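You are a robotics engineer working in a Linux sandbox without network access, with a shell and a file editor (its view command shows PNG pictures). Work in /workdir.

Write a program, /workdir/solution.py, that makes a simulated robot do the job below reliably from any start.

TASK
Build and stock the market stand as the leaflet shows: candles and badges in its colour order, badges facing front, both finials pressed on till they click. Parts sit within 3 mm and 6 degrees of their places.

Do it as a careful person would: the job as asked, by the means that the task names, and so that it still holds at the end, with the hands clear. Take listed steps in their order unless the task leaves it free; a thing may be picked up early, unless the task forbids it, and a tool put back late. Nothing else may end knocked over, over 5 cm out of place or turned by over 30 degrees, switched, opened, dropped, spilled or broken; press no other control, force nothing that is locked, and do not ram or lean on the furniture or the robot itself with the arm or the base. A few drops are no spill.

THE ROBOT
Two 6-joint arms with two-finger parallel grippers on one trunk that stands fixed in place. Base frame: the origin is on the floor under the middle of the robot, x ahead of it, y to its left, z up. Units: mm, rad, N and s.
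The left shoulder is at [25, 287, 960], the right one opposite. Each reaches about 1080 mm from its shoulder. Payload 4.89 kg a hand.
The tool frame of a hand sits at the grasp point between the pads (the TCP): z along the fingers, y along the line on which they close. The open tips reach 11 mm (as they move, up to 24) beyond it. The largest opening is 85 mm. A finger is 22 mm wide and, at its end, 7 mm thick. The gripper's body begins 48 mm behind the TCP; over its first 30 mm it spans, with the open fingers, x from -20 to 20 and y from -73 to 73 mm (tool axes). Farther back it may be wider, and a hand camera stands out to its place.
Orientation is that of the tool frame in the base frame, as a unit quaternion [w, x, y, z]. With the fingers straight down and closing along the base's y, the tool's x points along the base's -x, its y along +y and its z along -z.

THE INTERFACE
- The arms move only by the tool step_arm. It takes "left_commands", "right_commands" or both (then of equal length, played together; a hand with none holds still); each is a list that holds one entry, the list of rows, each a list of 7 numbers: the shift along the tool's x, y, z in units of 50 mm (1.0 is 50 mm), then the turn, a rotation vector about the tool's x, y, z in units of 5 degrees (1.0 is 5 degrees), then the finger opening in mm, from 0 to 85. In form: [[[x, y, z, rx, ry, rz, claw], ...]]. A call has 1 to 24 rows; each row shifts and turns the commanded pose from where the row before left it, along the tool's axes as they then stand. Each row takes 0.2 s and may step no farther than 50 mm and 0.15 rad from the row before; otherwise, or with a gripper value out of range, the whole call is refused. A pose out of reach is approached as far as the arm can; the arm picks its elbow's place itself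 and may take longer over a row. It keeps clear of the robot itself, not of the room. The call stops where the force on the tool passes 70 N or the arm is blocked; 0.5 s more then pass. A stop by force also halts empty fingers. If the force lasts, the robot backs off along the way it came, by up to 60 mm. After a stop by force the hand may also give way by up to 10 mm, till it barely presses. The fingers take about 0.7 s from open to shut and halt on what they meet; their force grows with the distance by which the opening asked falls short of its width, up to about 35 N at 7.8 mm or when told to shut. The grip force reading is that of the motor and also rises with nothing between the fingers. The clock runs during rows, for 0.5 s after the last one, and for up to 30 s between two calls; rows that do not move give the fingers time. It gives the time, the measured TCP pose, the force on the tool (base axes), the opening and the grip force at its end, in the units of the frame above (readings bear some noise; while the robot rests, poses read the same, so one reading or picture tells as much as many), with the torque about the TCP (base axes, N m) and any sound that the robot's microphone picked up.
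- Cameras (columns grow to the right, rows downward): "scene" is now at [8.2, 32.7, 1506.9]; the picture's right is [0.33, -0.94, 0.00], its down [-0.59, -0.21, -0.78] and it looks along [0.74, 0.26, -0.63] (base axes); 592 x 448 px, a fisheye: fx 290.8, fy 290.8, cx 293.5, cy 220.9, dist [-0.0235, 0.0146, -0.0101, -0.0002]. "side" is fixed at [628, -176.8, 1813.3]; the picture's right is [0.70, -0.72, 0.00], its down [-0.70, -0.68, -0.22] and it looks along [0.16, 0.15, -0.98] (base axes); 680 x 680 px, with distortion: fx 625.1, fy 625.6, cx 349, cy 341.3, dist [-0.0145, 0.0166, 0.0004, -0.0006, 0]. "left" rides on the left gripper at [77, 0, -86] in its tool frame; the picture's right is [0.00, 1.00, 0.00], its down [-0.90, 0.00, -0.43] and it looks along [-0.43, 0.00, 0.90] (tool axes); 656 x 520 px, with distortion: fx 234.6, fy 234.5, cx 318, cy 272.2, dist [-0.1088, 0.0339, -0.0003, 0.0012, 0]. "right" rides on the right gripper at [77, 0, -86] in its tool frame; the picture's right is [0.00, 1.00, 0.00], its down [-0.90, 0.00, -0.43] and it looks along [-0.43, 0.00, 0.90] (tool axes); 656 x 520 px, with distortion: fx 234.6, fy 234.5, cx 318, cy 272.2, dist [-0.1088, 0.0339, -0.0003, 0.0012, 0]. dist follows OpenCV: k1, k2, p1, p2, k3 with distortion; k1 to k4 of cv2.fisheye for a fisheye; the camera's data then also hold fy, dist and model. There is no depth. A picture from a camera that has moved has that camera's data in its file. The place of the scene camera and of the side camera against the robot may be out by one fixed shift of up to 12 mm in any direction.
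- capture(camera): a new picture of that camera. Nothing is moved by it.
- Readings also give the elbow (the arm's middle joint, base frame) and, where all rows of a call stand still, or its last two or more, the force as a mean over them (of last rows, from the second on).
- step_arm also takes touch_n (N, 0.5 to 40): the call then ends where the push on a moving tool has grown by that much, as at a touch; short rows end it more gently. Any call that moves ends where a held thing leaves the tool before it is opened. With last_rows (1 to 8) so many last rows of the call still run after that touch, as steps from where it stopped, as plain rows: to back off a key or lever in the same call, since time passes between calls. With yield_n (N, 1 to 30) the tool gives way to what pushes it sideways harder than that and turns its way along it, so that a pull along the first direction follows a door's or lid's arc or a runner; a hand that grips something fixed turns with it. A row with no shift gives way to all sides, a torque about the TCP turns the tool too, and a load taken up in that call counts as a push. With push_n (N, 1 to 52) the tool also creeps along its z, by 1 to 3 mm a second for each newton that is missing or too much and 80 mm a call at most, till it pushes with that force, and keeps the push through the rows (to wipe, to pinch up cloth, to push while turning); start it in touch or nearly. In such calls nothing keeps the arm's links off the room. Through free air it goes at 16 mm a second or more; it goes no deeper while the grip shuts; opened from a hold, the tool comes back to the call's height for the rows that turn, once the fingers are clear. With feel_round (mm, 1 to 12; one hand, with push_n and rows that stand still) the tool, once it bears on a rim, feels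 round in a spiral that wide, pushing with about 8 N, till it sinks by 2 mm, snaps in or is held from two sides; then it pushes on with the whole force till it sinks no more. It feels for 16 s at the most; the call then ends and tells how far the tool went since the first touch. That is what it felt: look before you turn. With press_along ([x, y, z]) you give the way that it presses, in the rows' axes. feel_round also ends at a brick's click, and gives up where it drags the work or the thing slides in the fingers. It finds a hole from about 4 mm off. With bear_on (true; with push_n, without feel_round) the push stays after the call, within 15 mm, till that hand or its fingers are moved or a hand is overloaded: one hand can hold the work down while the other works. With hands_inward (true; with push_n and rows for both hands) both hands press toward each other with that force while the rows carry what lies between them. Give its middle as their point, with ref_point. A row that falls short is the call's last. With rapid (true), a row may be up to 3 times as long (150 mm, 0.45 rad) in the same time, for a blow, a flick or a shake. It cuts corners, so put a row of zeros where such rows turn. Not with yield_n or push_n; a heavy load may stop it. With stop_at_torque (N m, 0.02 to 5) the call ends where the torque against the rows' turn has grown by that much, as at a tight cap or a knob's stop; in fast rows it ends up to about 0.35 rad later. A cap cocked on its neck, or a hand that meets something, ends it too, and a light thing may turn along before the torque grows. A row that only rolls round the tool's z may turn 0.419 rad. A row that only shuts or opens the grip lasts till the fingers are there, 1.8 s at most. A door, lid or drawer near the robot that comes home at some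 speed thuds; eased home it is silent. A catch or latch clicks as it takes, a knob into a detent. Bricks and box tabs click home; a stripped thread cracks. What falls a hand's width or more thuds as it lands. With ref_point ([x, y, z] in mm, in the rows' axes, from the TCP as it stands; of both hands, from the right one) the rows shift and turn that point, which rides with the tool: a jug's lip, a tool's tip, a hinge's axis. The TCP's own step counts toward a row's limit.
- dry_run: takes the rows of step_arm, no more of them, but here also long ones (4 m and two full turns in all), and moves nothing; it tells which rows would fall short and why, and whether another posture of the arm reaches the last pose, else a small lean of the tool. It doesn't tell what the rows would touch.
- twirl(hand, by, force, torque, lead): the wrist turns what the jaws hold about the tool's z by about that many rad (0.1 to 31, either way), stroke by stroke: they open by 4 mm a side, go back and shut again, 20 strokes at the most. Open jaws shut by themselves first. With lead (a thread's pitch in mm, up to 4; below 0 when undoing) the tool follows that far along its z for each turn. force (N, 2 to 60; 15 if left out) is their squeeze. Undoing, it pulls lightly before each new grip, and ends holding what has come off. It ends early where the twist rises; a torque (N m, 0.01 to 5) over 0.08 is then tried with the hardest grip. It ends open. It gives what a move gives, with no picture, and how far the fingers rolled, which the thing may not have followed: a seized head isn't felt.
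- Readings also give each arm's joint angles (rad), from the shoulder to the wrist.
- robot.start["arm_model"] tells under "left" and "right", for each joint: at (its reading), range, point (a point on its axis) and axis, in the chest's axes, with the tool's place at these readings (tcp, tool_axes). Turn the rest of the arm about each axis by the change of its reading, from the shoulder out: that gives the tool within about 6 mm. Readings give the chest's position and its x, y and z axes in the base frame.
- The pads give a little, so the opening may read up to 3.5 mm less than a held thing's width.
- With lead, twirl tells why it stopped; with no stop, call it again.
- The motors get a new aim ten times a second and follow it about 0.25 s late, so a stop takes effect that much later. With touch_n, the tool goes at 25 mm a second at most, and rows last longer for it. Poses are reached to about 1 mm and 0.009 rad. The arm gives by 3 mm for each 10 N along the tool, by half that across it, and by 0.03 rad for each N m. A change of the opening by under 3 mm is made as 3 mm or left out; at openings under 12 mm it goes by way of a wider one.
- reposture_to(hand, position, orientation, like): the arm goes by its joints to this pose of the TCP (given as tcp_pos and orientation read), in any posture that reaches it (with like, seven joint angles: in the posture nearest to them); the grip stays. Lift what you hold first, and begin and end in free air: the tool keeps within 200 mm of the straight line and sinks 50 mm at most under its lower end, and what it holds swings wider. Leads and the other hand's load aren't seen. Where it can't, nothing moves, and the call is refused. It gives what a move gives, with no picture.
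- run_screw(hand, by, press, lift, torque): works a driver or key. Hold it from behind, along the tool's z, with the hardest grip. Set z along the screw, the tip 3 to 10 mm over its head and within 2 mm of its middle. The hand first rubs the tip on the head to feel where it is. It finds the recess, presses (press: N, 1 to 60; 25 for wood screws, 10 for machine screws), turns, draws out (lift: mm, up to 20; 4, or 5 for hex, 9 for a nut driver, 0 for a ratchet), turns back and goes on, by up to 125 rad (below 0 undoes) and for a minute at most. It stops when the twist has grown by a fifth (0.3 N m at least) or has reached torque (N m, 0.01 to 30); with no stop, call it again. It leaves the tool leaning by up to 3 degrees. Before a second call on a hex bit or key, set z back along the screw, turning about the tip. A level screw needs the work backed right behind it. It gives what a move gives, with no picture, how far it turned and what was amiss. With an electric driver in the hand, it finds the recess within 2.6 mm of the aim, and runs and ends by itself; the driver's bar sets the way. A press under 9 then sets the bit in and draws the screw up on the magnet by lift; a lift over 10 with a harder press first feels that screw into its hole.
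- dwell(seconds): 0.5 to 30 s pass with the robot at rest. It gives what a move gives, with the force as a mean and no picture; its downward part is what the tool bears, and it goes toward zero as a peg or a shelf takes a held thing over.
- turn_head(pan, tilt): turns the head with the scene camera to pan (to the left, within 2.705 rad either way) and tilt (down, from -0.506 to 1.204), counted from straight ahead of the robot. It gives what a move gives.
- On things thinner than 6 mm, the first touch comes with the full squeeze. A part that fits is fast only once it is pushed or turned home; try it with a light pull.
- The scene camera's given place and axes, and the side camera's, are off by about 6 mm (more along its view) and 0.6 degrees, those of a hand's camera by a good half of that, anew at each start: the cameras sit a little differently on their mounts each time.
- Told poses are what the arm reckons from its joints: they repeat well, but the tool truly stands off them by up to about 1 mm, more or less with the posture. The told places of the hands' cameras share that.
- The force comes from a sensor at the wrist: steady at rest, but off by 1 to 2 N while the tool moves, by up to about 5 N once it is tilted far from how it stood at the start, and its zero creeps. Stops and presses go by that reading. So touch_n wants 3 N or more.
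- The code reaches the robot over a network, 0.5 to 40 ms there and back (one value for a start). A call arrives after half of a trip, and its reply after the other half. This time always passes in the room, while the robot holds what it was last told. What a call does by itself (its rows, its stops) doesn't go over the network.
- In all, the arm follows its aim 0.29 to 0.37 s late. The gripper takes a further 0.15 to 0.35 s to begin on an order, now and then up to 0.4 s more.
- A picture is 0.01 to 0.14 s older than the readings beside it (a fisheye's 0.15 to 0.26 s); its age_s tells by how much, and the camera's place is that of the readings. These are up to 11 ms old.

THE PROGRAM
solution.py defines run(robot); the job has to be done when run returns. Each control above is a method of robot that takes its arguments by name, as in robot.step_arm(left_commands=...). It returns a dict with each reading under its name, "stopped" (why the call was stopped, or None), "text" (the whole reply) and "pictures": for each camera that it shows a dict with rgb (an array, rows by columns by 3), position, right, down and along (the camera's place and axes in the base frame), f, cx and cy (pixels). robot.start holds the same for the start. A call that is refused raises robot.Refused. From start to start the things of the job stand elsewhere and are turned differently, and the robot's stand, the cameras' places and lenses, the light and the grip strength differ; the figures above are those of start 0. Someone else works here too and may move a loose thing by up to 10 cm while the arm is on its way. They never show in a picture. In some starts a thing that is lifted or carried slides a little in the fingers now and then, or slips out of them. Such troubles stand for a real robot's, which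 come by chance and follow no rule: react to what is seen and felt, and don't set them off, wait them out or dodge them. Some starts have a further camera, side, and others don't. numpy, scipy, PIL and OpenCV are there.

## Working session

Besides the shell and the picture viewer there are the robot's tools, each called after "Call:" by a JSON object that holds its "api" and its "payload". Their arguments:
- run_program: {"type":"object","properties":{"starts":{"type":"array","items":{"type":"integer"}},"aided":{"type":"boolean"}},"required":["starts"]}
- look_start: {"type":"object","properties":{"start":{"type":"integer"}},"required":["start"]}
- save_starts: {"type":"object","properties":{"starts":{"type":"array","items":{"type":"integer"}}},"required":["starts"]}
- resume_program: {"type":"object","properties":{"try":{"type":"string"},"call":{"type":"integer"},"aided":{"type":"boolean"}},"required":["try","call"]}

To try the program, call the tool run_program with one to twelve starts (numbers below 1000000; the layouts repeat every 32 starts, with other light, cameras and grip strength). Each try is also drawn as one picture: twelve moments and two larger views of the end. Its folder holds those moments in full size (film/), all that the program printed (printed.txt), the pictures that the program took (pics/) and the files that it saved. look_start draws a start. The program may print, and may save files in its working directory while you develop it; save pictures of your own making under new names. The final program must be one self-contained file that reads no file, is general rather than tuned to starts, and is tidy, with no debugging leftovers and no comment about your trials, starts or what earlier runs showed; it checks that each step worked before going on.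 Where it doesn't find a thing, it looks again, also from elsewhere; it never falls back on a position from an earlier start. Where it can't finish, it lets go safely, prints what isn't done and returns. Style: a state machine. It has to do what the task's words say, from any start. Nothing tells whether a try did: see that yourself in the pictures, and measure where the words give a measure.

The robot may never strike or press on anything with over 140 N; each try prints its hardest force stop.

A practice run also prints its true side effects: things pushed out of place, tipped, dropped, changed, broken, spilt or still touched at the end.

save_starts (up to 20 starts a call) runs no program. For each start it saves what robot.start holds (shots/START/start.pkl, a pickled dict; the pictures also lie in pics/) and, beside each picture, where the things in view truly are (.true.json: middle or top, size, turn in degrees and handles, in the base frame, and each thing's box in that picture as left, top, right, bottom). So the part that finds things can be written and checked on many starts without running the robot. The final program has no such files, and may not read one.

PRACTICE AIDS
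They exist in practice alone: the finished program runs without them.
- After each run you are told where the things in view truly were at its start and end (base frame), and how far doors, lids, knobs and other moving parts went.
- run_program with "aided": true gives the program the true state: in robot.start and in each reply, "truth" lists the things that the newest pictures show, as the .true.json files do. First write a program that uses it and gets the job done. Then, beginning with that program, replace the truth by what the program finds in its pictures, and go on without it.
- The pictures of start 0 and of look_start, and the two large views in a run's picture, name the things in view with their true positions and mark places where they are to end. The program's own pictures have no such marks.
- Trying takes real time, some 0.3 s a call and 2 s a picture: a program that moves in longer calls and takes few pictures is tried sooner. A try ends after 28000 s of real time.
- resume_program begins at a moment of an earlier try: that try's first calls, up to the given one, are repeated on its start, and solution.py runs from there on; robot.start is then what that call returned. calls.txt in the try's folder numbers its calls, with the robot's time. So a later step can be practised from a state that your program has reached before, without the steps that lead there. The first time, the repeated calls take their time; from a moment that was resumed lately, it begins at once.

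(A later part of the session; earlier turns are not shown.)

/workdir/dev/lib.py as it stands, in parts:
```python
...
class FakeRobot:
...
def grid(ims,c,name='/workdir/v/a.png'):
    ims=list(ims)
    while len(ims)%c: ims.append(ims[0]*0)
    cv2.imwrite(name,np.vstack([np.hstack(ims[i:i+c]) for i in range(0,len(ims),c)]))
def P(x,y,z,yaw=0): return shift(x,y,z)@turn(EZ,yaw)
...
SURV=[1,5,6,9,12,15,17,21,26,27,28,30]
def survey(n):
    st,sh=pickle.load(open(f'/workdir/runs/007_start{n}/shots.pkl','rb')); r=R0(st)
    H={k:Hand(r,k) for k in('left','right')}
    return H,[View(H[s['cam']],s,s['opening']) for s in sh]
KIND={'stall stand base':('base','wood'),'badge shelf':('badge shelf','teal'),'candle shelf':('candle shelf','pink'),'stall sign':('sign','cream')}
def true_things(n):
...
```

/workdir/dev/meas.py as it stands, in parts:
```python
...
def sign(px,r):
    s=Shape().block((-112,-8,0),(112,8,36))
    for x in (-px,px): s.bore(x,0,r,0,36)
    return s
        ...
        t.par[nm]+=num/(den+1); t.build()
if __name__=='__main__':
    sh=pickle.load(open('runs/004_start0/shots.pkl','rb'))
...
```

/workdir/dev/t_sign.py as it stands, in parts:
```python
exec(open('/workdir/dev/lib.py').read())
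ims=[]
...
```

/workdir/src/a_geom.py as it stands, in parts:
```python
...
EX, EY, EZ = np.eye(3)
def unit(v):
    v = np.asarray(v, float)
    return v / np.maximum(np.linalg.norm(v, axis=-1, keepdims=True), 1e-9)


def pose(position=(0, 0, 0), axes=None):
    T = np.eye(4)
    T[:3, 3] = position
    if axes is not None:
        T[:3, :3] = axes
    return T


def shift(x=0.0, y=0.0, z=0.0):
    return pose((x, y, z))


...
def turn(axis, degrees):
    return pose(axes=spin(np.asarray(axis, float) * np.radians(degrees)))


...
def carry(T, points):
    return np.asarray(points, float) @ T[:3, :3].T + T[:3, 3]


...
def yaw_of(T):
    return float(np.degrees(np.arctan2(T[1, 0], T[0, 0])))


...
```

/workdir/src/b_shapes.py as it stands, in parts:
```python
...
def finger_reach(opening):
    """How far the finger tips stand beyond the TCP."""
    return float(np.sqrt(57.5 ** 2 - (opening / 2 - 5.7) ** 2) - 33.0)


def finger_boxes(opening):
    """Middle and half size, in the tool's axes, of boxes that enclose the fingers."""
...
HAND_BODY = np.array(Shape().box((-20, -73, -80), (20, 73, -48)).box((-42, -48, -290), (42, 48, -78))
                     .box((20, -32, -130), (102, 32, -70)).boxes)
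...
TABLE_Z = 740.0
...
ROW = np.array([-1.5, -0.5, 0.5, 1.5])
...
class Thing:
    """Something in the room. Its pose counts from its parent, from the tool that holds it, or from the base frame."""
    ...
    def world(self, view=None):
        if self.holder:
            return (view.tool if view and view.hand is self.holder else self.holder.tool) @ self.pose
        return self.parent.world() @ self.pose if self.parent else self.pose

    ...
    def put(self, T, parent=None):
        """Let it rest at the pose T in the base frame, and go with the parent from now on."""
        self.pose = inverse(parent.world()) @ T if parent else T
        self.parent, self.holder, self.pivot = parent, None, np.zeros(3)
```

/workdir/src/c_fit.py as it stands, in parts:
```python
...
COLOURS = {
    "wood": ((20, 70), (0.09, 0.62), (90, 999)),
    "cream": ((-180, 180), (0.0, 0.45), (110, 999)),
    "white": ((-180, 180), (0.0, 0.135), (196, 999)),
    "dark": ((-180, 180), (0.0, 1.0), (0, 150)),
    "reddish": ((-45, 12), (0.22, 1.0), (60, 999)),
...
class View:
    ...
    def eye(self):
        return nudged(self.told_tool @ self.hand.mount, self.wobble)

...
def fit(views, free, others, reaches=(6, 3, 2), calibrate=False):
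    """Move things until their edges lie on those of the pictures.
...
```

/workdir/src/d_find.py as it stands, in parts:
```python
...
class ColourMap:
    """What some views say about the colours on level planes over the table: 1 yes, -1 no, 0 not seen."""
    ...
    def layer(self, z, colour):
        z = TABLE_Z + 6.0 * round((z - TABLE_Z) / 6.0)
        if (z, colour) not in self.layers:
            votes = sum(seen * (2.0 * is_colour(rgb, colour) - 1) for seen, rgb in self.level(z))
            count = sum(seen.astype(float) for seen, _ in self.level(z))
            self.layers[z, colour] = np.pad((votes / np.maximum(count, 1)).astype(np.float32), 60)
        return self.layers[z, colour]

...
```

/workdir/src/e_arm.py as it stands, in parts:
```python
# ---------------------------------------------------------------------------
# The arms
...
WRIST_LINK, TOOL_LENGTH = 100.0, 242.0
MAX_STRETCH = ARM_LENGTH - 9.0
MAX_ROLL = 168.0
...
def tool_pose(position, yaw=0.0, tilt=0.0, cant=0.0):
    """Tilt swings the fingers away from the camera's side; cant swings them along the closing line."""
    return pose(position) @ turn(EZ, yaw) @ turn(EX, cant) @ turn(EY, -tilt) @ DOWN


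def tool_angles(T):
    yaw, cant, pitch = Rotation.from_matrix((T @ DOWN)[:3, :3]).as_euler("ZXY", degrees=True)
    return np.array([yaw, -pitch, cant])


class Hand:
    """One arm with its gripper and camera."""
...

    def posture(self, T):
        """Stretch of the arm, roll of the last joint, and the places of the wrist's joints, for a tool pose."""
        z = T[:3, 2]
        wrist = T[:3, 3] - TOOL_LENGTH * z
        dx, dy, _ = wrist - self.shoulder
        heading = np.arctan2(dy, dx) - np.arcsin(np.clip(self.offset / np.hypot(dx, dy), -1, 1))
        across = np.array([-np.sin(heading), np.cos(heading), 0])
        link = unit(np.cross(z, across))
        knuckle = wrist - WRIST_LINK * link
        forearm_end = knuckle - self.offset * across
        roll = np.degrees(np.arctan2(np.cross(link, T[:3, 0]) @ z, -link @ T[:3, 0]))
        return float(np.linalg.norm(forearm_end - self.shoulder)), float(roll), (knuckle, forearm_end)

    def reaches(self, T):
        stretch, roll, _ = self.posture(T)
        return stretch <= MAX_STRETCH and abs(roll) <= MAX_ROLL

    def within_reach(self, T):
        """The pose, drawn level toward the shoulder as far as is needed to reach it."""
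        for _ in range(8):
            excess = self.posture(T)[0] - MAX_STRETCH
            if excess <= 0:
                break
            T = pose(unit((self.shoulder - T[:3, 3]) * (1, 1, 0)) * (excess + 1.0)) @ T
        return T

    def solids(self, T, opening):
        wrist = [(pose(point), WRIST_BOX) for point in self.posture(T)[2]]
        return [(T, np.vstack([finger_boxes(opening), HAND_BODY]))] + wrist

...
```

View /workdir/v/a.png

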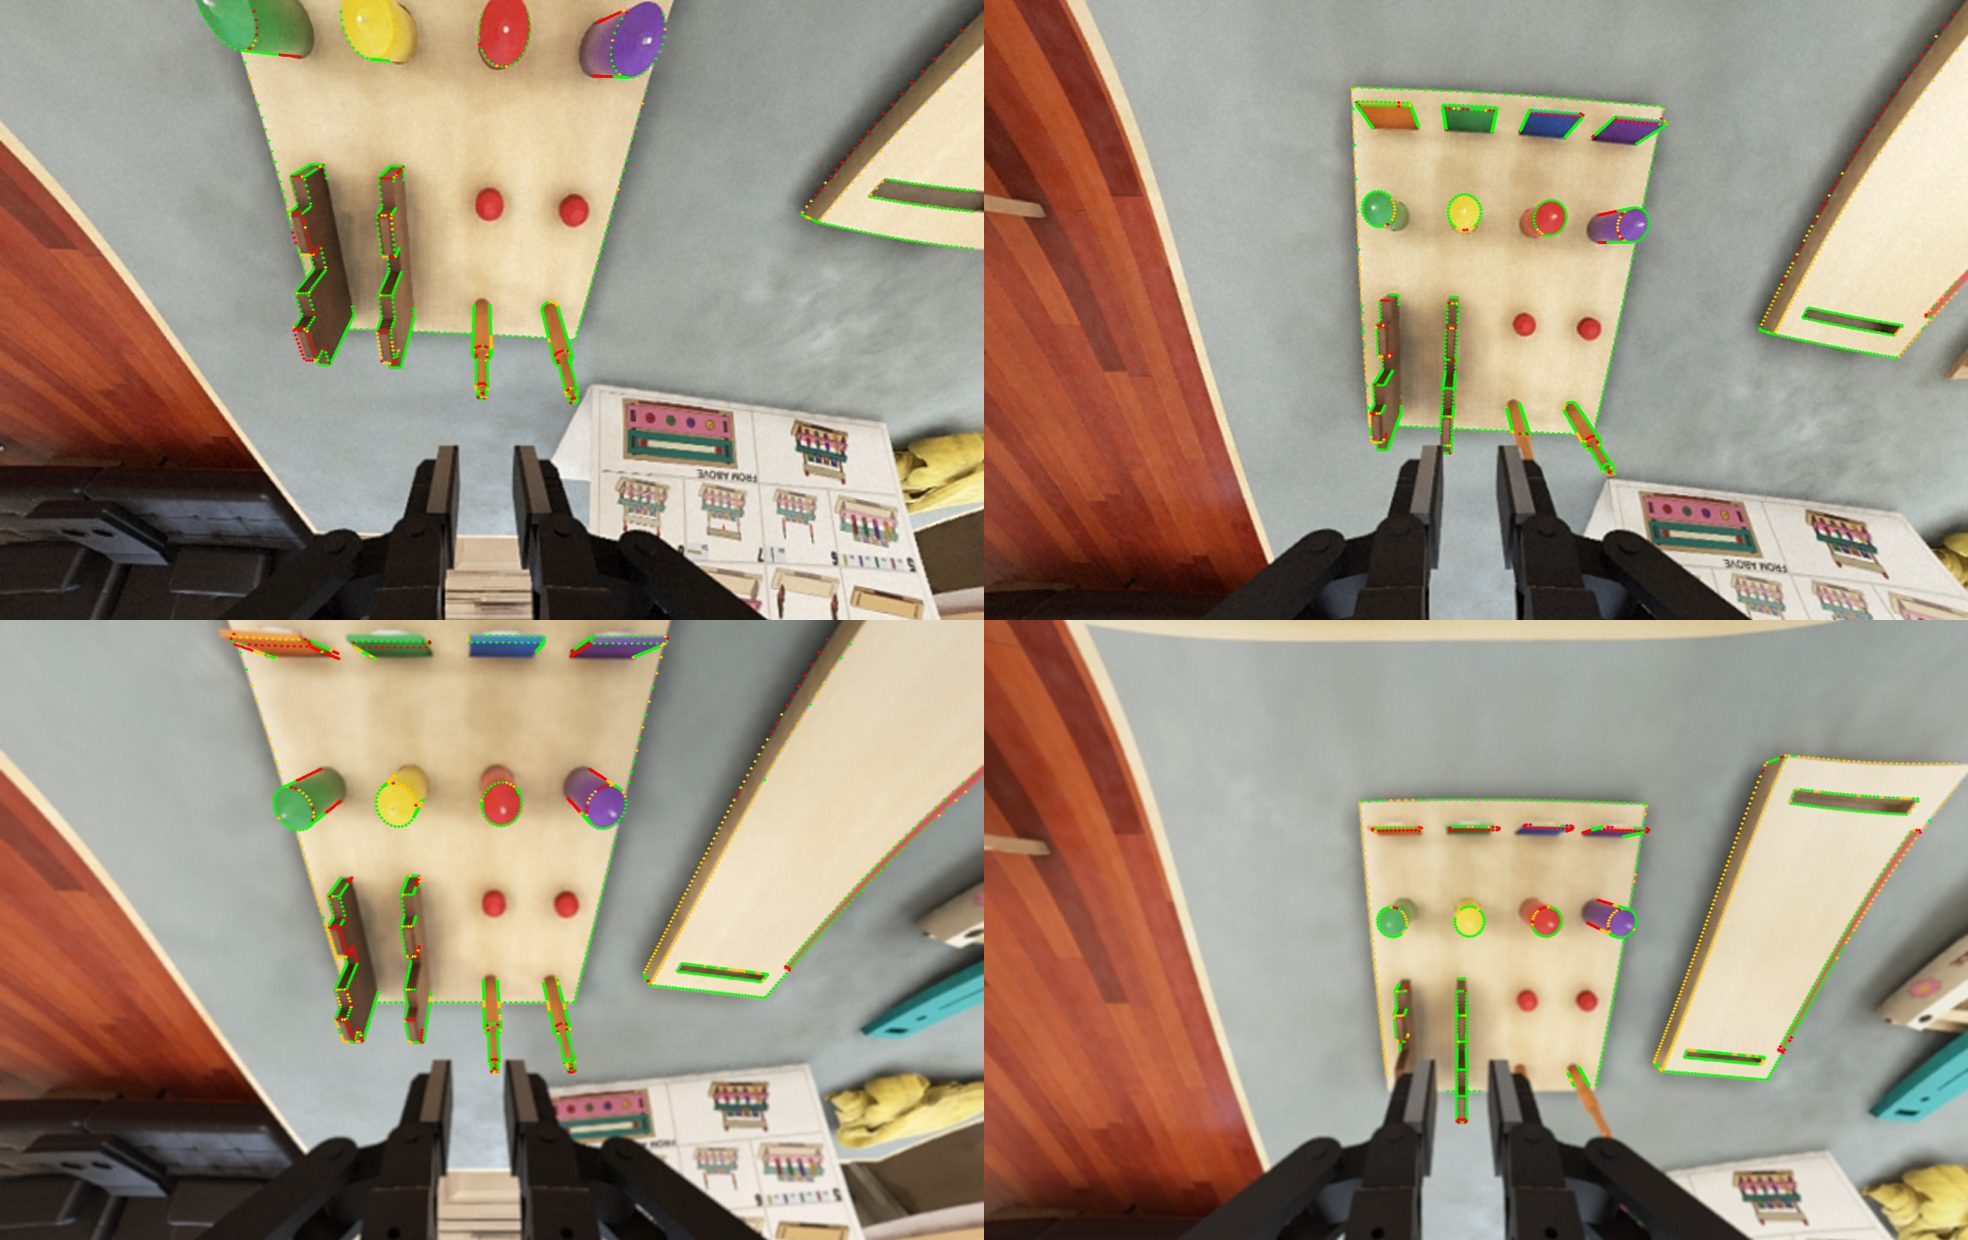

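```bash
cd /workdir; python - <<'E'
s=open('src/e_arm.py').read()
old=s[s.index("    def posture(self, T):"):s.index("    def within_reach")]
new='''    def posture(self, T):
        """Stretch of the arm, roll of the last joint, and the places of the wrist's joints, for tool poses."""
        x, z = T[..., :3, 0], T[..., :3, 2]
        wrist = T[..., :3, 3] - TOOL_LENGTH * z
        dx, dy = wrist[..., 0] - self.shoulder[0], wrist[..., 1] - self.shoulder[1]
        heading = np.arctan2(dy, dx) - np.arcsin(np.clip(self.offset / np.hypot(dx, dy), -1, 1))
        across = np.stack([-np.sin(heading), np.cos(heading), 0 * heading], -1)
        link = unit(np.cross(z, across))
        knuckle = wrist - WRIST_LINK * link
        forearm_end = knuckle - self.offset * across
        roll = np.degrees(np.arctan2((np.cross(link, x) * z).sum(-1), -(link * x).sum(-1)))
        return np.linalg.norm(forearm_end - self.shoulder, axis=-1), roll, (knuckle, forearm_end)

    def strain(self, T):
        """How awkward tool poses are for the arm; endless where it cannot reach them."""
        stretch, roll, _ = self.posture(T)
        cost = (np.maximum(stretch - 750, 0) / 45) ** 2 + (np.maximum(np.abs(roll) - 135, 0) / 25) ** 2
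        return np.where((stretch <= MAX_STRETCH) & (np.abs(roll) <= MAX_ROLL), cost + (roll / 250) ** 2, np.inf)

'''
s=s.replace(old,new)
open('src/e_arm.py','w').write(s)
E
cat > src/f_plan.py <<'E'
# ---------------------------------------------------------------------------
# Planning: clearance, grips and routes
# ---------------------------------------------------------------------------

FAR = 30.0                      # wider gaps count as this wide
TABLE = (shift(z=TABLE_Z), np.array([[1000, 0, -50, 480, 900, 50]], float))
TILTS = (-20, -10, 0, 8, 16, 24, 32, 40, 48)
PAD_WIDTH = 22.0


def box_set(solids):
    """Middles, axes and half sizes, in the base frame, of all the boxes of some solids."""
    return (np.vstack([carry(T, boxes[:, :3]) for T, boxes in solids]),
            np.vstack([np.broadcast_to(T[:3, :3].T, (len(boxes), 3, 3)) for T, boxes in solids]),
            np.vstack([boxes[:, 3:] for _, boxes in solids]))


def obstacles_of(things, table=True):
    return box_set([TABLE] * table + [(thing.world(), thing.shape.boxes) for thing in things])


def gaps(solids, obstacles):
    """For each box of the obstacles, the gap to the nearest box of the solids; below 0 where they overlap."""
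    (middle_a, axes_a, half_a), (middle_b, axes_b, half_b) = box_set(solids), obstacles
    apart = middle_b[None] - middle_a[:, None]
    outside = np.maximum(np.abs(np.einsum("jkl,ijl->ijk", axes_b, apart)) - half_b, 0)
    i, j = np.nonzero(np.linalg.norm(outside, axis=2) - np.linalg.norm(half_a, axis=1)[:, None] < FAR)
    crossed = np.cross(axes_a[i][:, :, None], axes_b[j][:, None]).reshape(-1, 9, 3)
    ways = unit(np.concatenate([axes_a[i], axes_b[j], crossed + 1e-6 * EZ], 1))
    room = (np.abs(ways @ apart[i, j, :, None]) - np.abs(ways @ axes_a[i].transpose(0, 2, 1)) @ half_a[i, :, None]
            - np.abs(ways @ axes_b[j].transpose(0, 2, 1)) @ half_b[j, :, None])
    result = np.full(len(middle_b), FAR)
    np.minimum.at(result, j, room.max((1, 2), initial=-np.inf))
    return result


class Handling:
    """How a kind of part is held and seated.

    A hold is its place along the part's x, the lowest height of the finger tips, how far above
    that the pads should bear, and a cost. The part looks the same after each of its turns.
    It enters its seat by depth, and the fingers close about the line y = middle.
    """

    def __init__(self, holds, width, turns, depth, middle=0.0):
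        self.width, self.opening, self.depth, self.middle = width, width + 9.0, depth, middle
        self.turns = np.array([turn(EZ, 360.0 * i / turns) for i in range(turns)])
        self.grips = [(self.grip(*hold, flip, tilt), cost + ((tilt - 8) / (24 if tilt > 8 else 18)) ** 2)
                      for *hold, cost in holds for tilt in TILTS for flip in ((0, 180) if turns == 1 else (0,))]

    def grip(self, x, floor, bearing, flip, tilt):
        """The tool's pose in the part's axes, with the pads' lowest corner at floor and their middle over x."""
        t, tip = np.radians(max(abs(tilt), 0.01)), finger_reach(self.width)
        behind = bearing * np.tan(t)
        ahead = min(bearing / np.tan(t), PAD_WIDTH / np.cos(t) - behind)
        along = (behind - ahead) / 2 - tip * np.sin(t) + PAD_WIDTH / 2 * np.cos(t)
        height = floor + tip * np.cos(t) + PAD_WIDTH / 2 * np.sin(t)
        return shift(x, self.middle) @ turn(EZ, flip) @ tool_pose((np.sign(tilt) * along, 0, height), 0, tilt)


def holds_along(floor, bearing):
    return [(x, floor, bearing, (x / 45) ** 2) for x in (0, -25, 25, -50, 50, -75, 75)]


HANDLING = {
    "side": Handling([(10, 42, 15, 0), (30, 56, 15, 0.8), (-24, 22, 15, 1.2)], 9, 1, 12),
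    "candle shelf": Handling(holds_along(1.5, 6), 54, 2, 16),
    "badge shelf": Handling(holds_along(1.5, 6), 54, 2, 16),
    "badge": Handling([(0, 21, 9, 0)], 6, 1, 15.5, middle=-2),
    "candle": Handling([(0, 55, 12, 0)], 22, 24, 48),
    "post": Handling([(0, 60, 13, 0), (0, 68, 9, 0.5)], 14, 24, 11),
    "sign": Handling(holds_along(14, 11), 16, 2, 45),
    "finial": Handling([(0, 1.5, 5, 0)], 20, 24, 8),
}


def strains(hand, T, handling, grip, rise):
    """The tool's poses for a grip on each turn of a part at T, and their strain there and a little higher."""
    tools = T @ handling.turns @ grip
    return tools, np.maximum(hand.strain(tools), hand.strain(shift(z=rise) @ tools))


def roomiest(hand, tools, costs, opening, obstacles):
    """The cost and the index of the best of some tool poses, with what stands near them counted in."""
    best = (np.inf, 0)
    for i in np.argsort(costs):
        if costs[i] >= best[0]:
            break
        gap = gaps(hand.solids(tools[i], opening), obstacles)
        if gap.min() > 0.5:
            best = min(best, (costs[i] + ((np.maximum(8 - gap, 0) / 5) ** 2).sum(), i))
    return best


class Plan:
    """Which hand takes a part how, and with which of its turns it takes and seats it."""

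    def __init__(self, cost, hand, grip, pick_turn, seat_turn):
        self.cost, self.hand, self.grip, self.pick_turn, self.seat_turn = cost, hand, grip, pick_turn, seat_turn


def plan_move(part, seat, hands, things):
    """The best plan that brings a part to the pose seat, or None."""
    handling, options, best = HANDLING[part.kind], [], None
    for hand, (grip, cost) in itertools.product(hands, handling.grips):
        pick = strains(hand, part.world(), handling, grip, 25)
        place = strains(hand, seat, handling, grip, handling.depth + 12)
        options.append((cost + pick[1].min() + place[1].min(), cost, hand, grip, pick, place))
    obstacles = obstacles_of([thing for thing in things if thing is not part])
    for least, cost, hand, grip, pick, place in sorted(options, key=lambda option: option[0]):
        if least >= (best.cost if best else np.inf):
            break
        own = box_set([(np.eye(4), part.shape.boxes)])
        if gaps([(grip, np.vstack([finger_boxes(handling.opening), HAND_BODY]))], own).min() < 3:
            continue
        (cost_a, a), (cost_b, b) = [roomiest(hand, *end, handling.opening, obstacles) for end in (pick, place)]
        if cost + cost_a + cost_b < (best.cost if best else np.inf):
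            best = Plan(cost + cost_a + cost_b, hand, grip, handling.turns[a], handling.turns[b])
    return best


E
cat > dev/t_plan.py <<'E'
exec(open('/workdir/dev/lib.py').read())
SE=[('badge',c,P(x,-120,4)) for c,x in zip(('purple','blue','green','orange'),ROW*58)]+[('candle',c,P(x,-55,4)) for c,x in zip(('purple','red','yellow','green'),ROW*58)]+[('side','brown',P(x,70,4,90)) for x in(35,90)]+[('post','amber',P(x,115,5)) for x in(-90,-30)]+[('finial','red',P(x,30,16)) for x in(-90,-30)]
def scene(n):
    T=true_things(n); r=FakeRobot(n); H=[Hand(r,k) for k in('left','right')]
    parts=[Thing(k,c,p.copy(),T['tray']) for k,c,p in SE]+[T['candle shelf'],T['badge shelf'],T['sign']]
    for t in parts[-3:]: t.pose[2,3]=756
    return H,T['base'],T['tray'],parts
STEPS=[('side','brown',P(x,0,8,90)) for x in(-125,125)]+[('candle shelf','pink',P(0,-30,56)),('badge shelf','teal',P(0,30,92))]+[('badge',c,P(44*i,30,88.5)) for c,i in zip(('blue','orange','purple','green'),ROW)]+[('candle',c,P(54*i,-30,20)) for c,i in zip(('yellow','purple','green','red'),ROW)]+[('post','amber',P(x,30,93)) for x in(-100,100)]+[('sign','cream',P(0,30,175))]+[('finial','red',P(x,30,212)) for x in(-100,100)]
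if __name__=='__main__':
  for n in range(32):
    H,B,Tr,parts=scene(n); things=[B,Tr]+parts; left=list(parts); s=f'{n:2d} ({B.pose[0,3]:.0f},{B.pose[1,3]:4.0f},{yaw_of(B.pose):4.0f})'; t0=time.time()
    for k,c,S in STEPS:
        pl=[(plan_move(p,B.pose@S,H,things),p) for p in left if p.kind==k and p.colour==c]
        ok=[x for x in pl if x[0]]
        if ok:
            m,p=min(ok,key=lambda x:x[0].cost); s+=f' {m.hand.name[0]}{tool_angles(m.grip)[1]:3.0f}:{m.cost:3.1f}'
        else: p=pl[0][1]; s+=' --------'
        left.remove(p); p.put(B.pose@S,B)
    print(s,round(time.time()-t0,1))
E
python dev/t_plan.py
```

```text
 0 (776, -14,  99) -------- -------- l  8:0.1 l  8:0.1 -------- -------- -------- -------- r  8:0.0 r  8:0.0 r  8:0.0 r  8:0.0 -------- -------- l  8:0.1 r  8:1.7 r  8:1.7 0.6
 1 (716,  -5,  88) -------- -------- l  8:0.1 l  8:0.1 -------- -------- -------- -------- r  8:0.0 r  8:0.0 r  8:0.0 r  8:0.0 -------- -------- l 24:0.8 r  8:1.6 r  8:1.6 0.7
 2 (724,   1,  67) -------- -------- l  8:0.1 l  0:0.8 -------- -------- -------- -------- r  8:0.0 r  8:0.0 r  8:0.0 r  8:0.1 -------- -------- r 16:1.4 r  8:1.6 r  8:1.6 0.7
 3 (795,  60,  43) -------- -------- l  8:0.1 l  8:0.1 -------- -------- -------- -------- r  8:0.1 r  8:0.1 r  8:1.6 l 16:1.1 -------- -------- l  8:0.1 r  8:1.5 r 32:2.7 0.7
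 4 (810,  -5,  22) -------- -------- l  8:0.1 l  8:0.0 -------- -------- -------- -------- r  8:0.1 r  8:0.1 r  8:0.5 r 16:2.4 -------- -------- l  8:0.1 r  8:1.5 r 32:2.6 0.6
 5 (799, -80,-159) -------- -------- l  8:0.0 l 24:0.6 -------- -------- -------- -------- r 16:0.6 r  8:0.1 r  8:0.1 r  8:0.1 -------- -------- r 24:0.5 r 16:1.9 r  8:1.5 0.6
 6 (827, 196,   0) -------- -------- l  8:0.0 l  8:0.0 -------- -------- -------- -------- r 16:0.2 l 16:0.3 l 32:1.9 l 16:0.8 -------- -------- l  8:0.0 l 24:2.3 l 32:3.0 0.6
 7 (760,  -7,  19) -------- -------- l  8:0.0 l  8:0.0 -------- -------- -------- -------- r  8:0.1 r  8:0.1 r  8:0.1 r 16:0.6 -------- -------- l  8:0.0 r  8:1.5 r 24:2.0 0.7
 8 (857, -39,-167) -------- -------- l 16:0.1 l 24:0.7 -------- -------- -------- -------- r 32:3.3 l 32:1.4 r  8:0.2 r  8:0.1 -------- -------- r 24:1.3 r 32:2.8 r  8:1.5 0.6
 9 (722, 106, 170) -------- -------- l  8:0.0 l  0:0.7 -------- -------- -------- -------- r 16:0.6 r  8:0.2 r  8:0.0 r  8:0.0 -------- -------- l  8:0.0 r 16:2.0 r  8:1.6 0.6
10 (787,  27,  29) -------- -------- l  8:0.2 l  8:0.0 -------- -------- -------- -------- r  8:0.1 r  8:0.1 r  8:0.5 l 16:1.1 -------- -------- l  8:0.0 r  8:1.5 r 24:2.5 0.7
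11 (816,  48, -73) -------- -------- l  8:0.1 l  0:1.0 -------- -------- -------- -------- r  8:0.0 r  8:0.0 r  8:0.0 r  8:0.0 -------- -------- l 16:0.5 r 24:3.2 r 16:2.1 0.6
12 (772, 105,-121) -------- -------- l  8:0.1 l  0:0.8 -------- -------- -------- -------- l 24:0.7 l  8:0.0 r  8:0.0 r  8:0.0 -------- -------- l  8:0.1 r 32:3.2 r  8:1.5 0.6
13 (792,   0,-136) -------- -------- l  8:0.1 l 16:0.2 -------- -------- -------- -------- r 24:0.6 r  8:0.1 r  8:0.1 r  8:0.1 -------- -------- l 24:1.1 r 24:2.4 r  8:1.5 0.6
14 (860,  89,   7) -------- -------- l  8:0.0 l  8:0.0 -------- -------- -------- -------- r  8:0.1 r 16:0.6 r 32:1.9 r 32:4.5 -------- -------- l  8:0.1 r 16:1.7 r 48:5.6 0.5
15 (856,  24, 174) -------- -------- l  8:0.0 l 16:0.1 -------- -------- -------- -------- l 40:3.8 l 24:0.6 r 16:0.5 r  8:0.1 -------- -------- l 16:0.4 r 32:3.1 r  8:1.5 0.6
16 (822, 105, 178) -------- -------- l  8:0.0 l  8:0.0 -------- -------- -------- -------- l 24:0.9 l 16:0.2 r 16:0.9 r  8:0.1 -------- -------- l  8:0.0 r 40:3.5 r  8:1.6 0.6
17 (772,  -6, -12) -------- -------- l  8:0.0 l  8:0.0 -------- -------- -------- -------- r  8:0.0 r  8:0.1 r  8:0.1 r  8:0.1 -------- -------- l  8:0.0 r  8:1.6 r 24:2.2 0.6
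18 (850,  18, 141) -------- -------- l  8:0.0 l  8:1.1 -------- -------- -------- -------- r 24:1.7 r 16:0.7 r 16:0.3 r 16:0.2 -------- -------- l 16:0.1 r 24:2.7 r 16:1.8 0.6
19 (781, -76,-162) -------- -------- l  8:0.0 l 16:0.2 -------- -------- -------- -------- r 16:0.4 r  8:0.1 r  8:0.1 r  8:0.1 -------- -------- r 16:0.2 r 16:1.7 r  8:1.5 0.6
20 (800,  26, -30) -------- -------- l  8:0.0 l  0:0.7 -------- -------- -------- -------- r  8:0.0 r  8:0.0 r  8:0.0 r  8:0.1 -------- -------- l  8:0.0 r 16:1.7 r 32:2.9 0.6
21 (771,  77, -19) -------- -------- l  8:0.0 l  8:0.0 -------- -------- -------- -------- r  8:0.0 r  8:0.0 r  8:0.0 r 16:0.2 -------- -------- l  8:0.0 r  8:1.6 r 32:3.0 0.7
22 (754,  40,   2) -------- -------- l  8:0.0 l  8:0.0 -------- -------- -------- -------- r  8:0.1 r  8:0.1 r  8:0.1 r 16:0.3 -------- -------- l  8:0.0 r  8:1.5 r 24:2.3 0.7
23 (792,-112,   9) -------- -------- l 16:0.5 l  8:1.1 -------- -------- -------- -------- r  8:0.1 r  8:0.1 r  8:0.1 r  8:0.2 -------- -------- l 16:0.4 r  8:1.5 r 16:1.7 0.7
24 (752,  61, 167) -------- -------- l  8:0.0 l  8:0.0 -------- -------- -------- -------- r 16:0.6 r  8:0.1 r  8:0.0 r  8:0.0 -------- -------- l  8:0.0 r 16:2.0 r  8:1.6 0.7
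25 (738, 121, 142) -------- -------- l  8:0.0 l  8:0.0 -------- -------- -------- -------- r 16:0.2 l  8:0.1 r  8:0.1 r  8:0.0 -------- -------- l  8:0.0 r 16:2.1 r  8:1.6 0.7
26 (891,  49,-172) -------- -------- l  8:0.1 l 16:0.4 -------- -------- -------- -------- -------- l 32:1.2 r 16:2.8 r 16:0.5 -------- -------- l 24:0.7 r 40:4.9 r 16:1.6 0.5
27 (800,  53, 172) -------- -------- l 16:0.6 l  8:0.1 -------- -------- -------- -------- l 24:0.9 l 16:0.2 r  8:0.1 r  8:0.1 -------- -------- l  8:0.0 r 24:2.5 r  8:1.5 0.6
28 (872,  49, 105) -------- -------- l 16:0.4 l  8:0.1 -------- -------- -------- -------- r 16:0.8 r 16:1.3 r 24:1.8 l 24:2.5 -------- -------- l 16:0.3 r 16:2.0 r 24:3.1 0.6
29 (818,  33, 176) -------- -------- l  8:0.0 l  8:0.0 -------- -------- -------- -------- r 24:3.9 r 16:1.0 r  8:0.1 r  8:0.1 -------- -------- l 16:0.1 r 32:2.7 r  8:1.5 0.6
30 (796, 119,  37) -------- -------- l  8:0.0 l  8:0.1 -------- -------- -------- -------- r  8:0.1 l  8:0.0 l 24:2.4 l 16:0.2 -------- -------- l  8:0.0 r  8:1.5 l 24:3.0 0.7
31 (740,  55,-139) -------- -------- l  8:0.1 l  8:0.1 -------- -------- -------- -------- r 16:0.6 r  8:0.1 r  8:0.1 r  8:0.1 -------- -------- l  8:0.1 r 24:2.0 r  8:1.5 0.6
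```

```bash
cd /workdir; python - <<'E'
s=open('src/f_plan.py').read()
s=s.replace('''        own = box_set([(np.eye(4), part.shape.boxes)])
        if gaps([(grip, np.vstack([finger_boxes(handling.opening), HAND_BODY]))], own).min() < 3:
''','''        if gaps([(grip, HAND_BODY)], box_set([(np.eye(4), part.shape.boxes)])).min() < 3:
''')
open('src/f_plan.py','w').write(s)
E
python dev/t_plan.py
```

```text
 0 (776, -14,  99) -------- r  8:2.8 l  8:0.1 l  8:0.1 r  8:1.0 r  8:1.1 r  8:1.0 r  8:1.1 r  8:0.0 r  8:0.0 r  8:0.0 r  8:0.0 r 24:0.4 r 24:0.5 l  8:0.1 r  8:1.7 r  8:1.7 0.6
 1 (716,  -5,  88) r 16:2.6 r  0:0.8 l  8:0.1 l  8:0.1 r  8:1.0 r  8:1.1 r  8:1.1 r  8:1.1 r  8:0.0 r  8:0.0 r  8:0.0 r  8:0.0 r  8:0.0 r  8:0.1 l 24:0.8 r  8:1.6 r  8:1.6 0.7
 2 (724,   1,  67) r 16:1.1 r  0:1.2 l  8:0.1 l  0:0.8 r  8:0.9 r  0:1.2 r  8:1.2 r  0:1.2 r  8:0.0 r  8:0.0 r  8:0.0 r  8:0.1 r 16:0.1 r 16:0.1 r 16:1.4 r  8:1.6 r  8:1.6 0.7
 3 (795,  60,  43) r 24:0.8 -------- l  8:0.1 l  8:0.1 r  8:0.9 r  0:1.3 l  0:1.4 r 16:3.0 r  8:0.1 r  8:0.1 r  8:1.6 l 16:1.1 r 16:0.1 r 32:1.0 l  8:0.1 r  8:1.5 r 32:2.7 0.7
 4 (810,  -5,  22) r 24:0.7 -------- l  8:0.1 l  8:0.0 r  8:0.9 r  0:1.2 r  0:2.2 r 16:2.8 r  8:0.1 r  8:0.1 r  8:0.5 r 16:2.4 r 16:0.2 r 24:0.7 l  8:0.1 r  8:1.5 r 32:2.6 0.6
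 5 (799, -80,-159) -------- r  8:0.1 l  8:0.0 l 24:0.6 r  8:0.9 r  8:0.9 r  8:0.9 r  8:0.9 r 16:0.6 r  8:0.1 r  8:0.1 r  8:0.1 r 16:0.2 r 16:0.1 r 24:0.5 r 16:1.9 r  8:1.5 0.6
 6 (827, 196,   0) r 24:0.6 -------- l  8:0.0 l  8:0.0 l  8:0.9 l 24:4.1 l  0:1.2 l 16:2.8 r 16:0.2 l 16:0.3 l 32:1.9 l 16:0.8 r 24:0.8 l 40:3.1 l  8:0.0 l 24:2.3 l 32:3.0 0.6
 7 (760,  -7,  19) r 24:0.7 -------- l  8:0.0 l  8:0.0 r  8:0.9 r  0:1.2 r  0:1.2 r  0:2.2 r  8:0.1 r  8:0.1 r  8:0.1 r 16:0.6 r  8:0.0 r 16:0.2 l  8:0.0 r  8:1.5 r 24:2.0 0.7
 8 (857, -39,-167) -------- r  8:0.2 l 16:0.1 l 24:0.7 r 16:1.4 r 16:1.0 r  8:0.9 r  8:0.9 r 32:3.3 l 32:1.4 r  8:0.2 r  8:0.1 r 32:1.0 r 24:0.5 r 24:1.3 r 32:2.8 r  8:1.5 0.6
 9 (722, 106, 170) r-10:4.2 r  8:0.3 l  8:0.0 l  0:0.7 r  8:0.9 r  8:0.9 r  8:0.9 r  8:0.9 r 16:0.6 r  8:0.2 r  8:0.0 r  8:0.0 r 16:0.1 r 16:0.1 l  8:0.0 r 16:2.0 r  8:1.6 0.6
10 (787,  27,  29) r 24:0.7 -------- l  8:0.2 l  8:0.0 r  8:0.9 r  0:1.2 l  0:1.4 r 16:2.7 r  8:0.1 r  8:0.1 r  8:0.5 l 16:1.1 r 16:0.1 r 24:0.6 l  8:0.0 r  8:1.5 r 24:2.5 0.7
11 (816,  48, -73) r 24:0.6 r  8:0.0 l  8:0.1 l  0:1.0 l 16:1.0 r 24:3.1 l  0:2.2 r 16:2.5 r  8:0.0 r  8:0.0 r  8:0.0 r  8:0.0 r 24:0.5 r 16:0.1 l 16:0.5 r 24:3.2 r 16:2.1 0.6
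12 (772, 105,-121) -------- r  8:0.0 l  8:0.1 l  0:0.8 l  8:1.0 r 16:1.1 r  8:0.9 r  8:0.9 l 24:0.7 l  8:0.0 r  8:0.0 r  8:0.0 r 32:1.2 r 16:0.2 l  8:0.1 r 32:3.2 r  8:1.5 0.6
13 (792,   0,-136) -------- r  8:0.1 l  8:0.1 l 16:0.2 r 16:1.0 r  8:0.9 r  8:0.9 r  8:0.9 r 24:0.6 r  8:0.1 r  8:0.1 r  8:0.1 r 24:0.5 r 16:0.1 l 24:1.1 r 24:2.4 r  8:1.5 0.6
14 (860,  89,   7) r 24:0.6 -------- l  8:0.0 l  8:0.0 r 16:1.0 r 16:3.3 l 24:3.2 -------- r  8:0.1 r 16:0.6 r 32:1.9 r 32:4.5 r 32:1.0 r 40:3.3 l  8:0.1 r 16:1.7 r 48:5.6 0.5
15 (856,  24, 174) -------- r  8:0.4 l  8:0.0 l 16:0.1 r 24:2.0 r 16:1.1 r  8:0.9 r  8:0.9 l 40:3.8 l 24:0.6 r 16:0.5 r  8:0.1 r 32:1.0 r 24:0.6 l 16:0.4 r 32:3.1 r  8:1.5 0.6
16 (822, 105, 178) -------- r 16:0.6 l  8:0.0 l  8:0.0 r 24:2.4 r 24:1.3 r 16:1.0 r  8:0.9 l 24:0.9 l 16:0.2 r 16:0.9 r  8:0.1 r 32:1.2 r 32:1.2 l  8:0.0 r 40:3.5 r  8:1.6 0.6
17 (772,  -6, -12) r 24:0.6 r 16:0.7 l  8:0.0 l  8:0.0 r  8:0.9 r  0:1.2 r  0:1.5 r  8:2.6 r  8:0.0 r  8:0.1 r  8:0.1 r  8:0.1 r 16:0.1 r 16:0.2 l  8:0.0 r  8:1.6 r 24:2.2 0.6
18 (850,  18, 141) -------- r  8:2.1 l  8:0.0 l  8:1.1 r 16:1.6 r 16:1.2 r 16:1.1 r  8:1.0 r 24:1.7 r 16:0.7 r 16:0.3 r 16:0.2 r 24:0.4 r 24:0.5 l 16:0.1 r 24:2.7 r 16:1.8 0.6
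19 (781, -76,-162) -------- r  8:0.1 l  8:0.0 l 16:0.2 r  8:0.9 r  8:0.9 r  8:0.9 r  8:0.9 r 16:0.4 r  8:0.1 r  8:0.1 r  8:0.1 r 16:0.1 r  8:0.0 r 16:0.2 r 16:1.7 r  8:1.5 0.6
20 (800,  26, -30) r 24:0.6 r 16:0.6 l  8:0.0 l  0:0.7 r  8:1.0 r  0:2.0 l 16:2.7 r 16:3.6 r  8:0.0 r  8:0.0 r  8:0.0 r  8:0.1 r 24:0.4 r 24:0.6 l  8:0.0 r 16:1.7 r 32:2.9 0.6
21 (771,  77, -19) r 24:0.6 r 24:0.9 l  8:0.0 l  8:0.0 r  8:0.9 r  0:2.0 l  0:1.7 r 24:3.7 r  8:0.0 r  8:0.0 r  8:0.0 r 16:0.2 r 16:0.1 r 24:0.5 l  8:0.0 r  8:1.6 r 32:3.0 0.7
22 (754,  40,   2) r 24:0.6 r 24:1.8 l  8:0.0 l  8:0.0 r  8:0.9 r  0:1.2 l  0:1.2 r 16:2.7 r  8:0.1 r  8:0.1 r  8:0.1 r 16:0.3 r  8:0.0 r 24:0.4 l  8:0.0 r  8:1.5 r 24:2.3 0.6
23 (792,-112,   9) r 24:0.7 r 16:1.7 l 16:0.5 l  8:1.1 r  8:0.9 r  0:1.2 r  0:1.2 r  0:1.6 r  8:0.1 r  8:0.1 r  8:0.1 r  8:0.2 r  8:0.0 r 16:0.1 l 16:0.4 r  8:1.5 r 16:1.7 0.6
24 (752,  61, 167) -------- r  8:0.3 l  8:0.0 l  8:0.0 r  8:0.9 r  8:0.9 r  8:0.9 r  8:0.9 r 16:0.6 r  8:0.1 r  8:0.0 r  8:0.0 r 16:0.1 r 16:0.2 l  8:0.0 r 16:2.0 r  8:1.6 0.6
25 (738, 121, 142) r  0:2.5 r  0:2.3 l  8:0.0 l  8:0.0 r  8:1.0 r  8:1.0 r  8:0.9 r  8:1.0 r 16:0.2 l  8:0.1 r  8:0.1 r  8:0.0 r 16:0.1 r 16:0.2 l  8:0.0 r 16:2.1 r  8:1.6 0.7
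26 (891,  49,-172) -------- r 16:0.5 l  8:0.1 l 16:0.4 -------- r 24:1.6 r 16:1.1 r  8:0.9 -------- l 32:1.2 r 16:2.8 r 16:0.5 r 40:2.7 r 32:1.2 l 24:0.7 r 40:4.9 r 16:1.6 0.5
27 (800,  53, 172) -------- r  8:0.3 l 16:0.6 l  8:0.1 r 16:1.1 r  8:0.9 r  8:0.9 r  8:0.9 l 24:0.9 l 16:0.2 r  8:0.1 r  8:0.1 r 24:0.4 r 16:0.3 l  8:0.0 r 24:2.5 r  8:1.5 0.6
28 (872,  49, 105) -------- -------- l 16:0.4 l  8:0.1 r 16:2.1 r  8:4.0 l  8:4.0 r 24:5.1 r 16:0.8 r 16:1.3 r 24:1.8 l 24:2.5 r 24:0.4 r 24:0.6 l 16:0.3 r 16:2.0 r 24:3.1 0.6
29 (818,  33, 176) -------- r  8:0.3 l  8:0.0 l  8:0.0 r 16:1.2 r  8:1.0 r  8:0.9 r  8:0.9 r 24:3.9 r 16:1.0 r  8:0.1 r  8:0.1 r 24:0.5 r 24:0.5 l 16:0.1 r 32:2.7 r  8:1.5 0.6
30 (796, 119,  37) r 24:0.7 -------- l  8:0.0 l  8:0.1 l  8:0.9 r  8:2.4 l  0:1.2 l 16:2.7 r  8:0.1 l  8:0.0 l 24:2.4 l 16:0.2 r  8:0.1 r 32:1.9 l  8:0.0 r  8:1.5 l 24:3.0 0.7
31 (740,  55,-139) -------- r  8:0.1 l  8:0.1 l  8:0.1 r 16:1.0 r  8:0.9 r  8:0.9 r  8:0.9 r 16:0.6 r  8:0.1 r  8:0.1 r  8:0.1 r 24:0.4 r 16:0.1 l  8:0.1 r 24:2.0 r  8:1.5 0.6
```

```bash
cd /workdir; df -h . | tail -1; du -sh runs; ls runs/007_start1 runs/007_start1/pics; cat runs/007_start1/pics/$(ls runs/007_start1/pics | grep json | sed -n 8p); python - <<'E'
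import pickle,cv2,glob,numpy as np
st,sh=pickle.load(open('/workdir/runs/007_start1/shots.pkl','rb'))
print({k:(v if k!='rgb' else v.shape) for k,v in sh[0].items()})
for f in sorted(glob.glob('/workdir/runs/007_start1/pics/*right*.png')):
    print(f,np.abs(cv2.imread(f)[:,:,::-1].astype(int)-sh[0]['rgb']).max())
E
cat > dev/t_free.py <<'E'
exec(open('/workdir/dev/lib.py').read())
COLOURS['grey']=((-180,180),(0,0.11),(50,215))
ims=[]
for n in SURV:
    H,V=survey(n); T=true_things(n); B=T['base']; o=list(T.values())
    fit([V[i] for i in(0,2,3,4,5)],{B:ON_TABLE},o,(12,8,4,2,2),calibrate=True)
    fit([V[i] for i in(7,9,10,11)],{B:ON_TABLE},o,(12,8,4,2,2),calibrate=True)
    cm=ColourMap(V,o); l=cm.layer(740,'grey')[60:-60,60:-60]
    im=cv2.applyColorMap(((l[::-1,::-1]+1)*127).astype(np.uint8),cv2.COLORMAP_VIRIDIS)
    im=cv2.resize(im[30:,20:-20],None,fx=1.6,fy=1.6,interpolation=cv2.INTER_NEAREST); cv2.putText(im,str(n),(5,20),0,.7,(0,0,255),2)
    ims.append(im)
grid(ims,4)
E
python dev/t_free.py
```

```text
/dev/vda        252G  2.1G   80G   3% /
451M	runs
runs/007_start1:
calls.txt
film
film.png
pics
printed.txt
shots.pkl
solution.py

runs/007_start1/pics:
000_left.json
000_left.png
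000_right.json
000_right.png
000_scene.json
000_scene.png
000_side.json
000_side.png
003_right.json
003_right.png
006_right.json
006_right.png
008_right.json
008_right.png
011_right.json
011_right.png
013_right.json
013_right.png
016_right.json
016_right.png
018_right.json
018_right.png
022_left.json
022_left.png
024_left.json
024_left.png
027_left.json
027_left.png
029_left.json
029_left.png
032_left.json
032_left.png
{"position": [769.8, 11.6, 1055.1], "right": [-0.0009, 1.0, 0.0068], "down": [0.6997, -0.0042, 0.7144], "along": [0.7144, 0.0054, -0.6997], "f": 234.6, "cx": 318.0, "cy": 272.2, "fy": 234.5, "dist": [-0.1088, 0.0339, -0.0003, 0.0012, 0], "model": "radial", "age_s": 0.04}{'position': array([ 784.2, -287.9, 1086.3]), 'right': array([ 0.0028,  1.    , -0.0038]), 'down': array([ 9.029e-01, -9.000e-04,  4.298e-01]), 'along': array([ 0.4298, -0.0047, -0.9029]), 'f': 234.6, 'cx': 318.0, 'cy': 272.2, 'fy': 234.5, 'dist': array([-0.1088,  0.0339, -0.0003,  0.0012,  0.    ]), 'model': 'radial', 'age_s': 0.035, 'rgb': (520, 656, 3), 'cam': 'right', 'tag': '(860, -290, 1000) 0 0', 'opening': 20.0, 'tool': array([[-9.9999200e-01,  3.9999480e-03, -1.1999844e-05,  8.5940000e+02],
       [ 3.9999480e-03,  9.9997400e-01, -5.9999220e-03, -2.8940000e+02],
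       [-1.1999844e-05, -5.9999220e-03, -9.9998200e-01,  1.0004000e+03],
       [ 0.0000000e+00,  0.0000000e+00,  0.0000000e+00,  1.0000000e+00]])}
/workdir/runs/007_start1/pics/000_right.png 244
/workdir/runs/007_start1/pics/003_right.png 0
/workdir/runs/007_start1/pics/006_right.png 240
/workdir/runs/007_start1/pics/008_right.png 204
/workdir/runs/007_start1/pics/011_right.png 250
/workdir/runs/007_start1/pics/013_right.png 193
/workdir/runs/007_start1/pics/016_right.png 208
/workdir/runs/007_start1/pics/018_right.png 238
```

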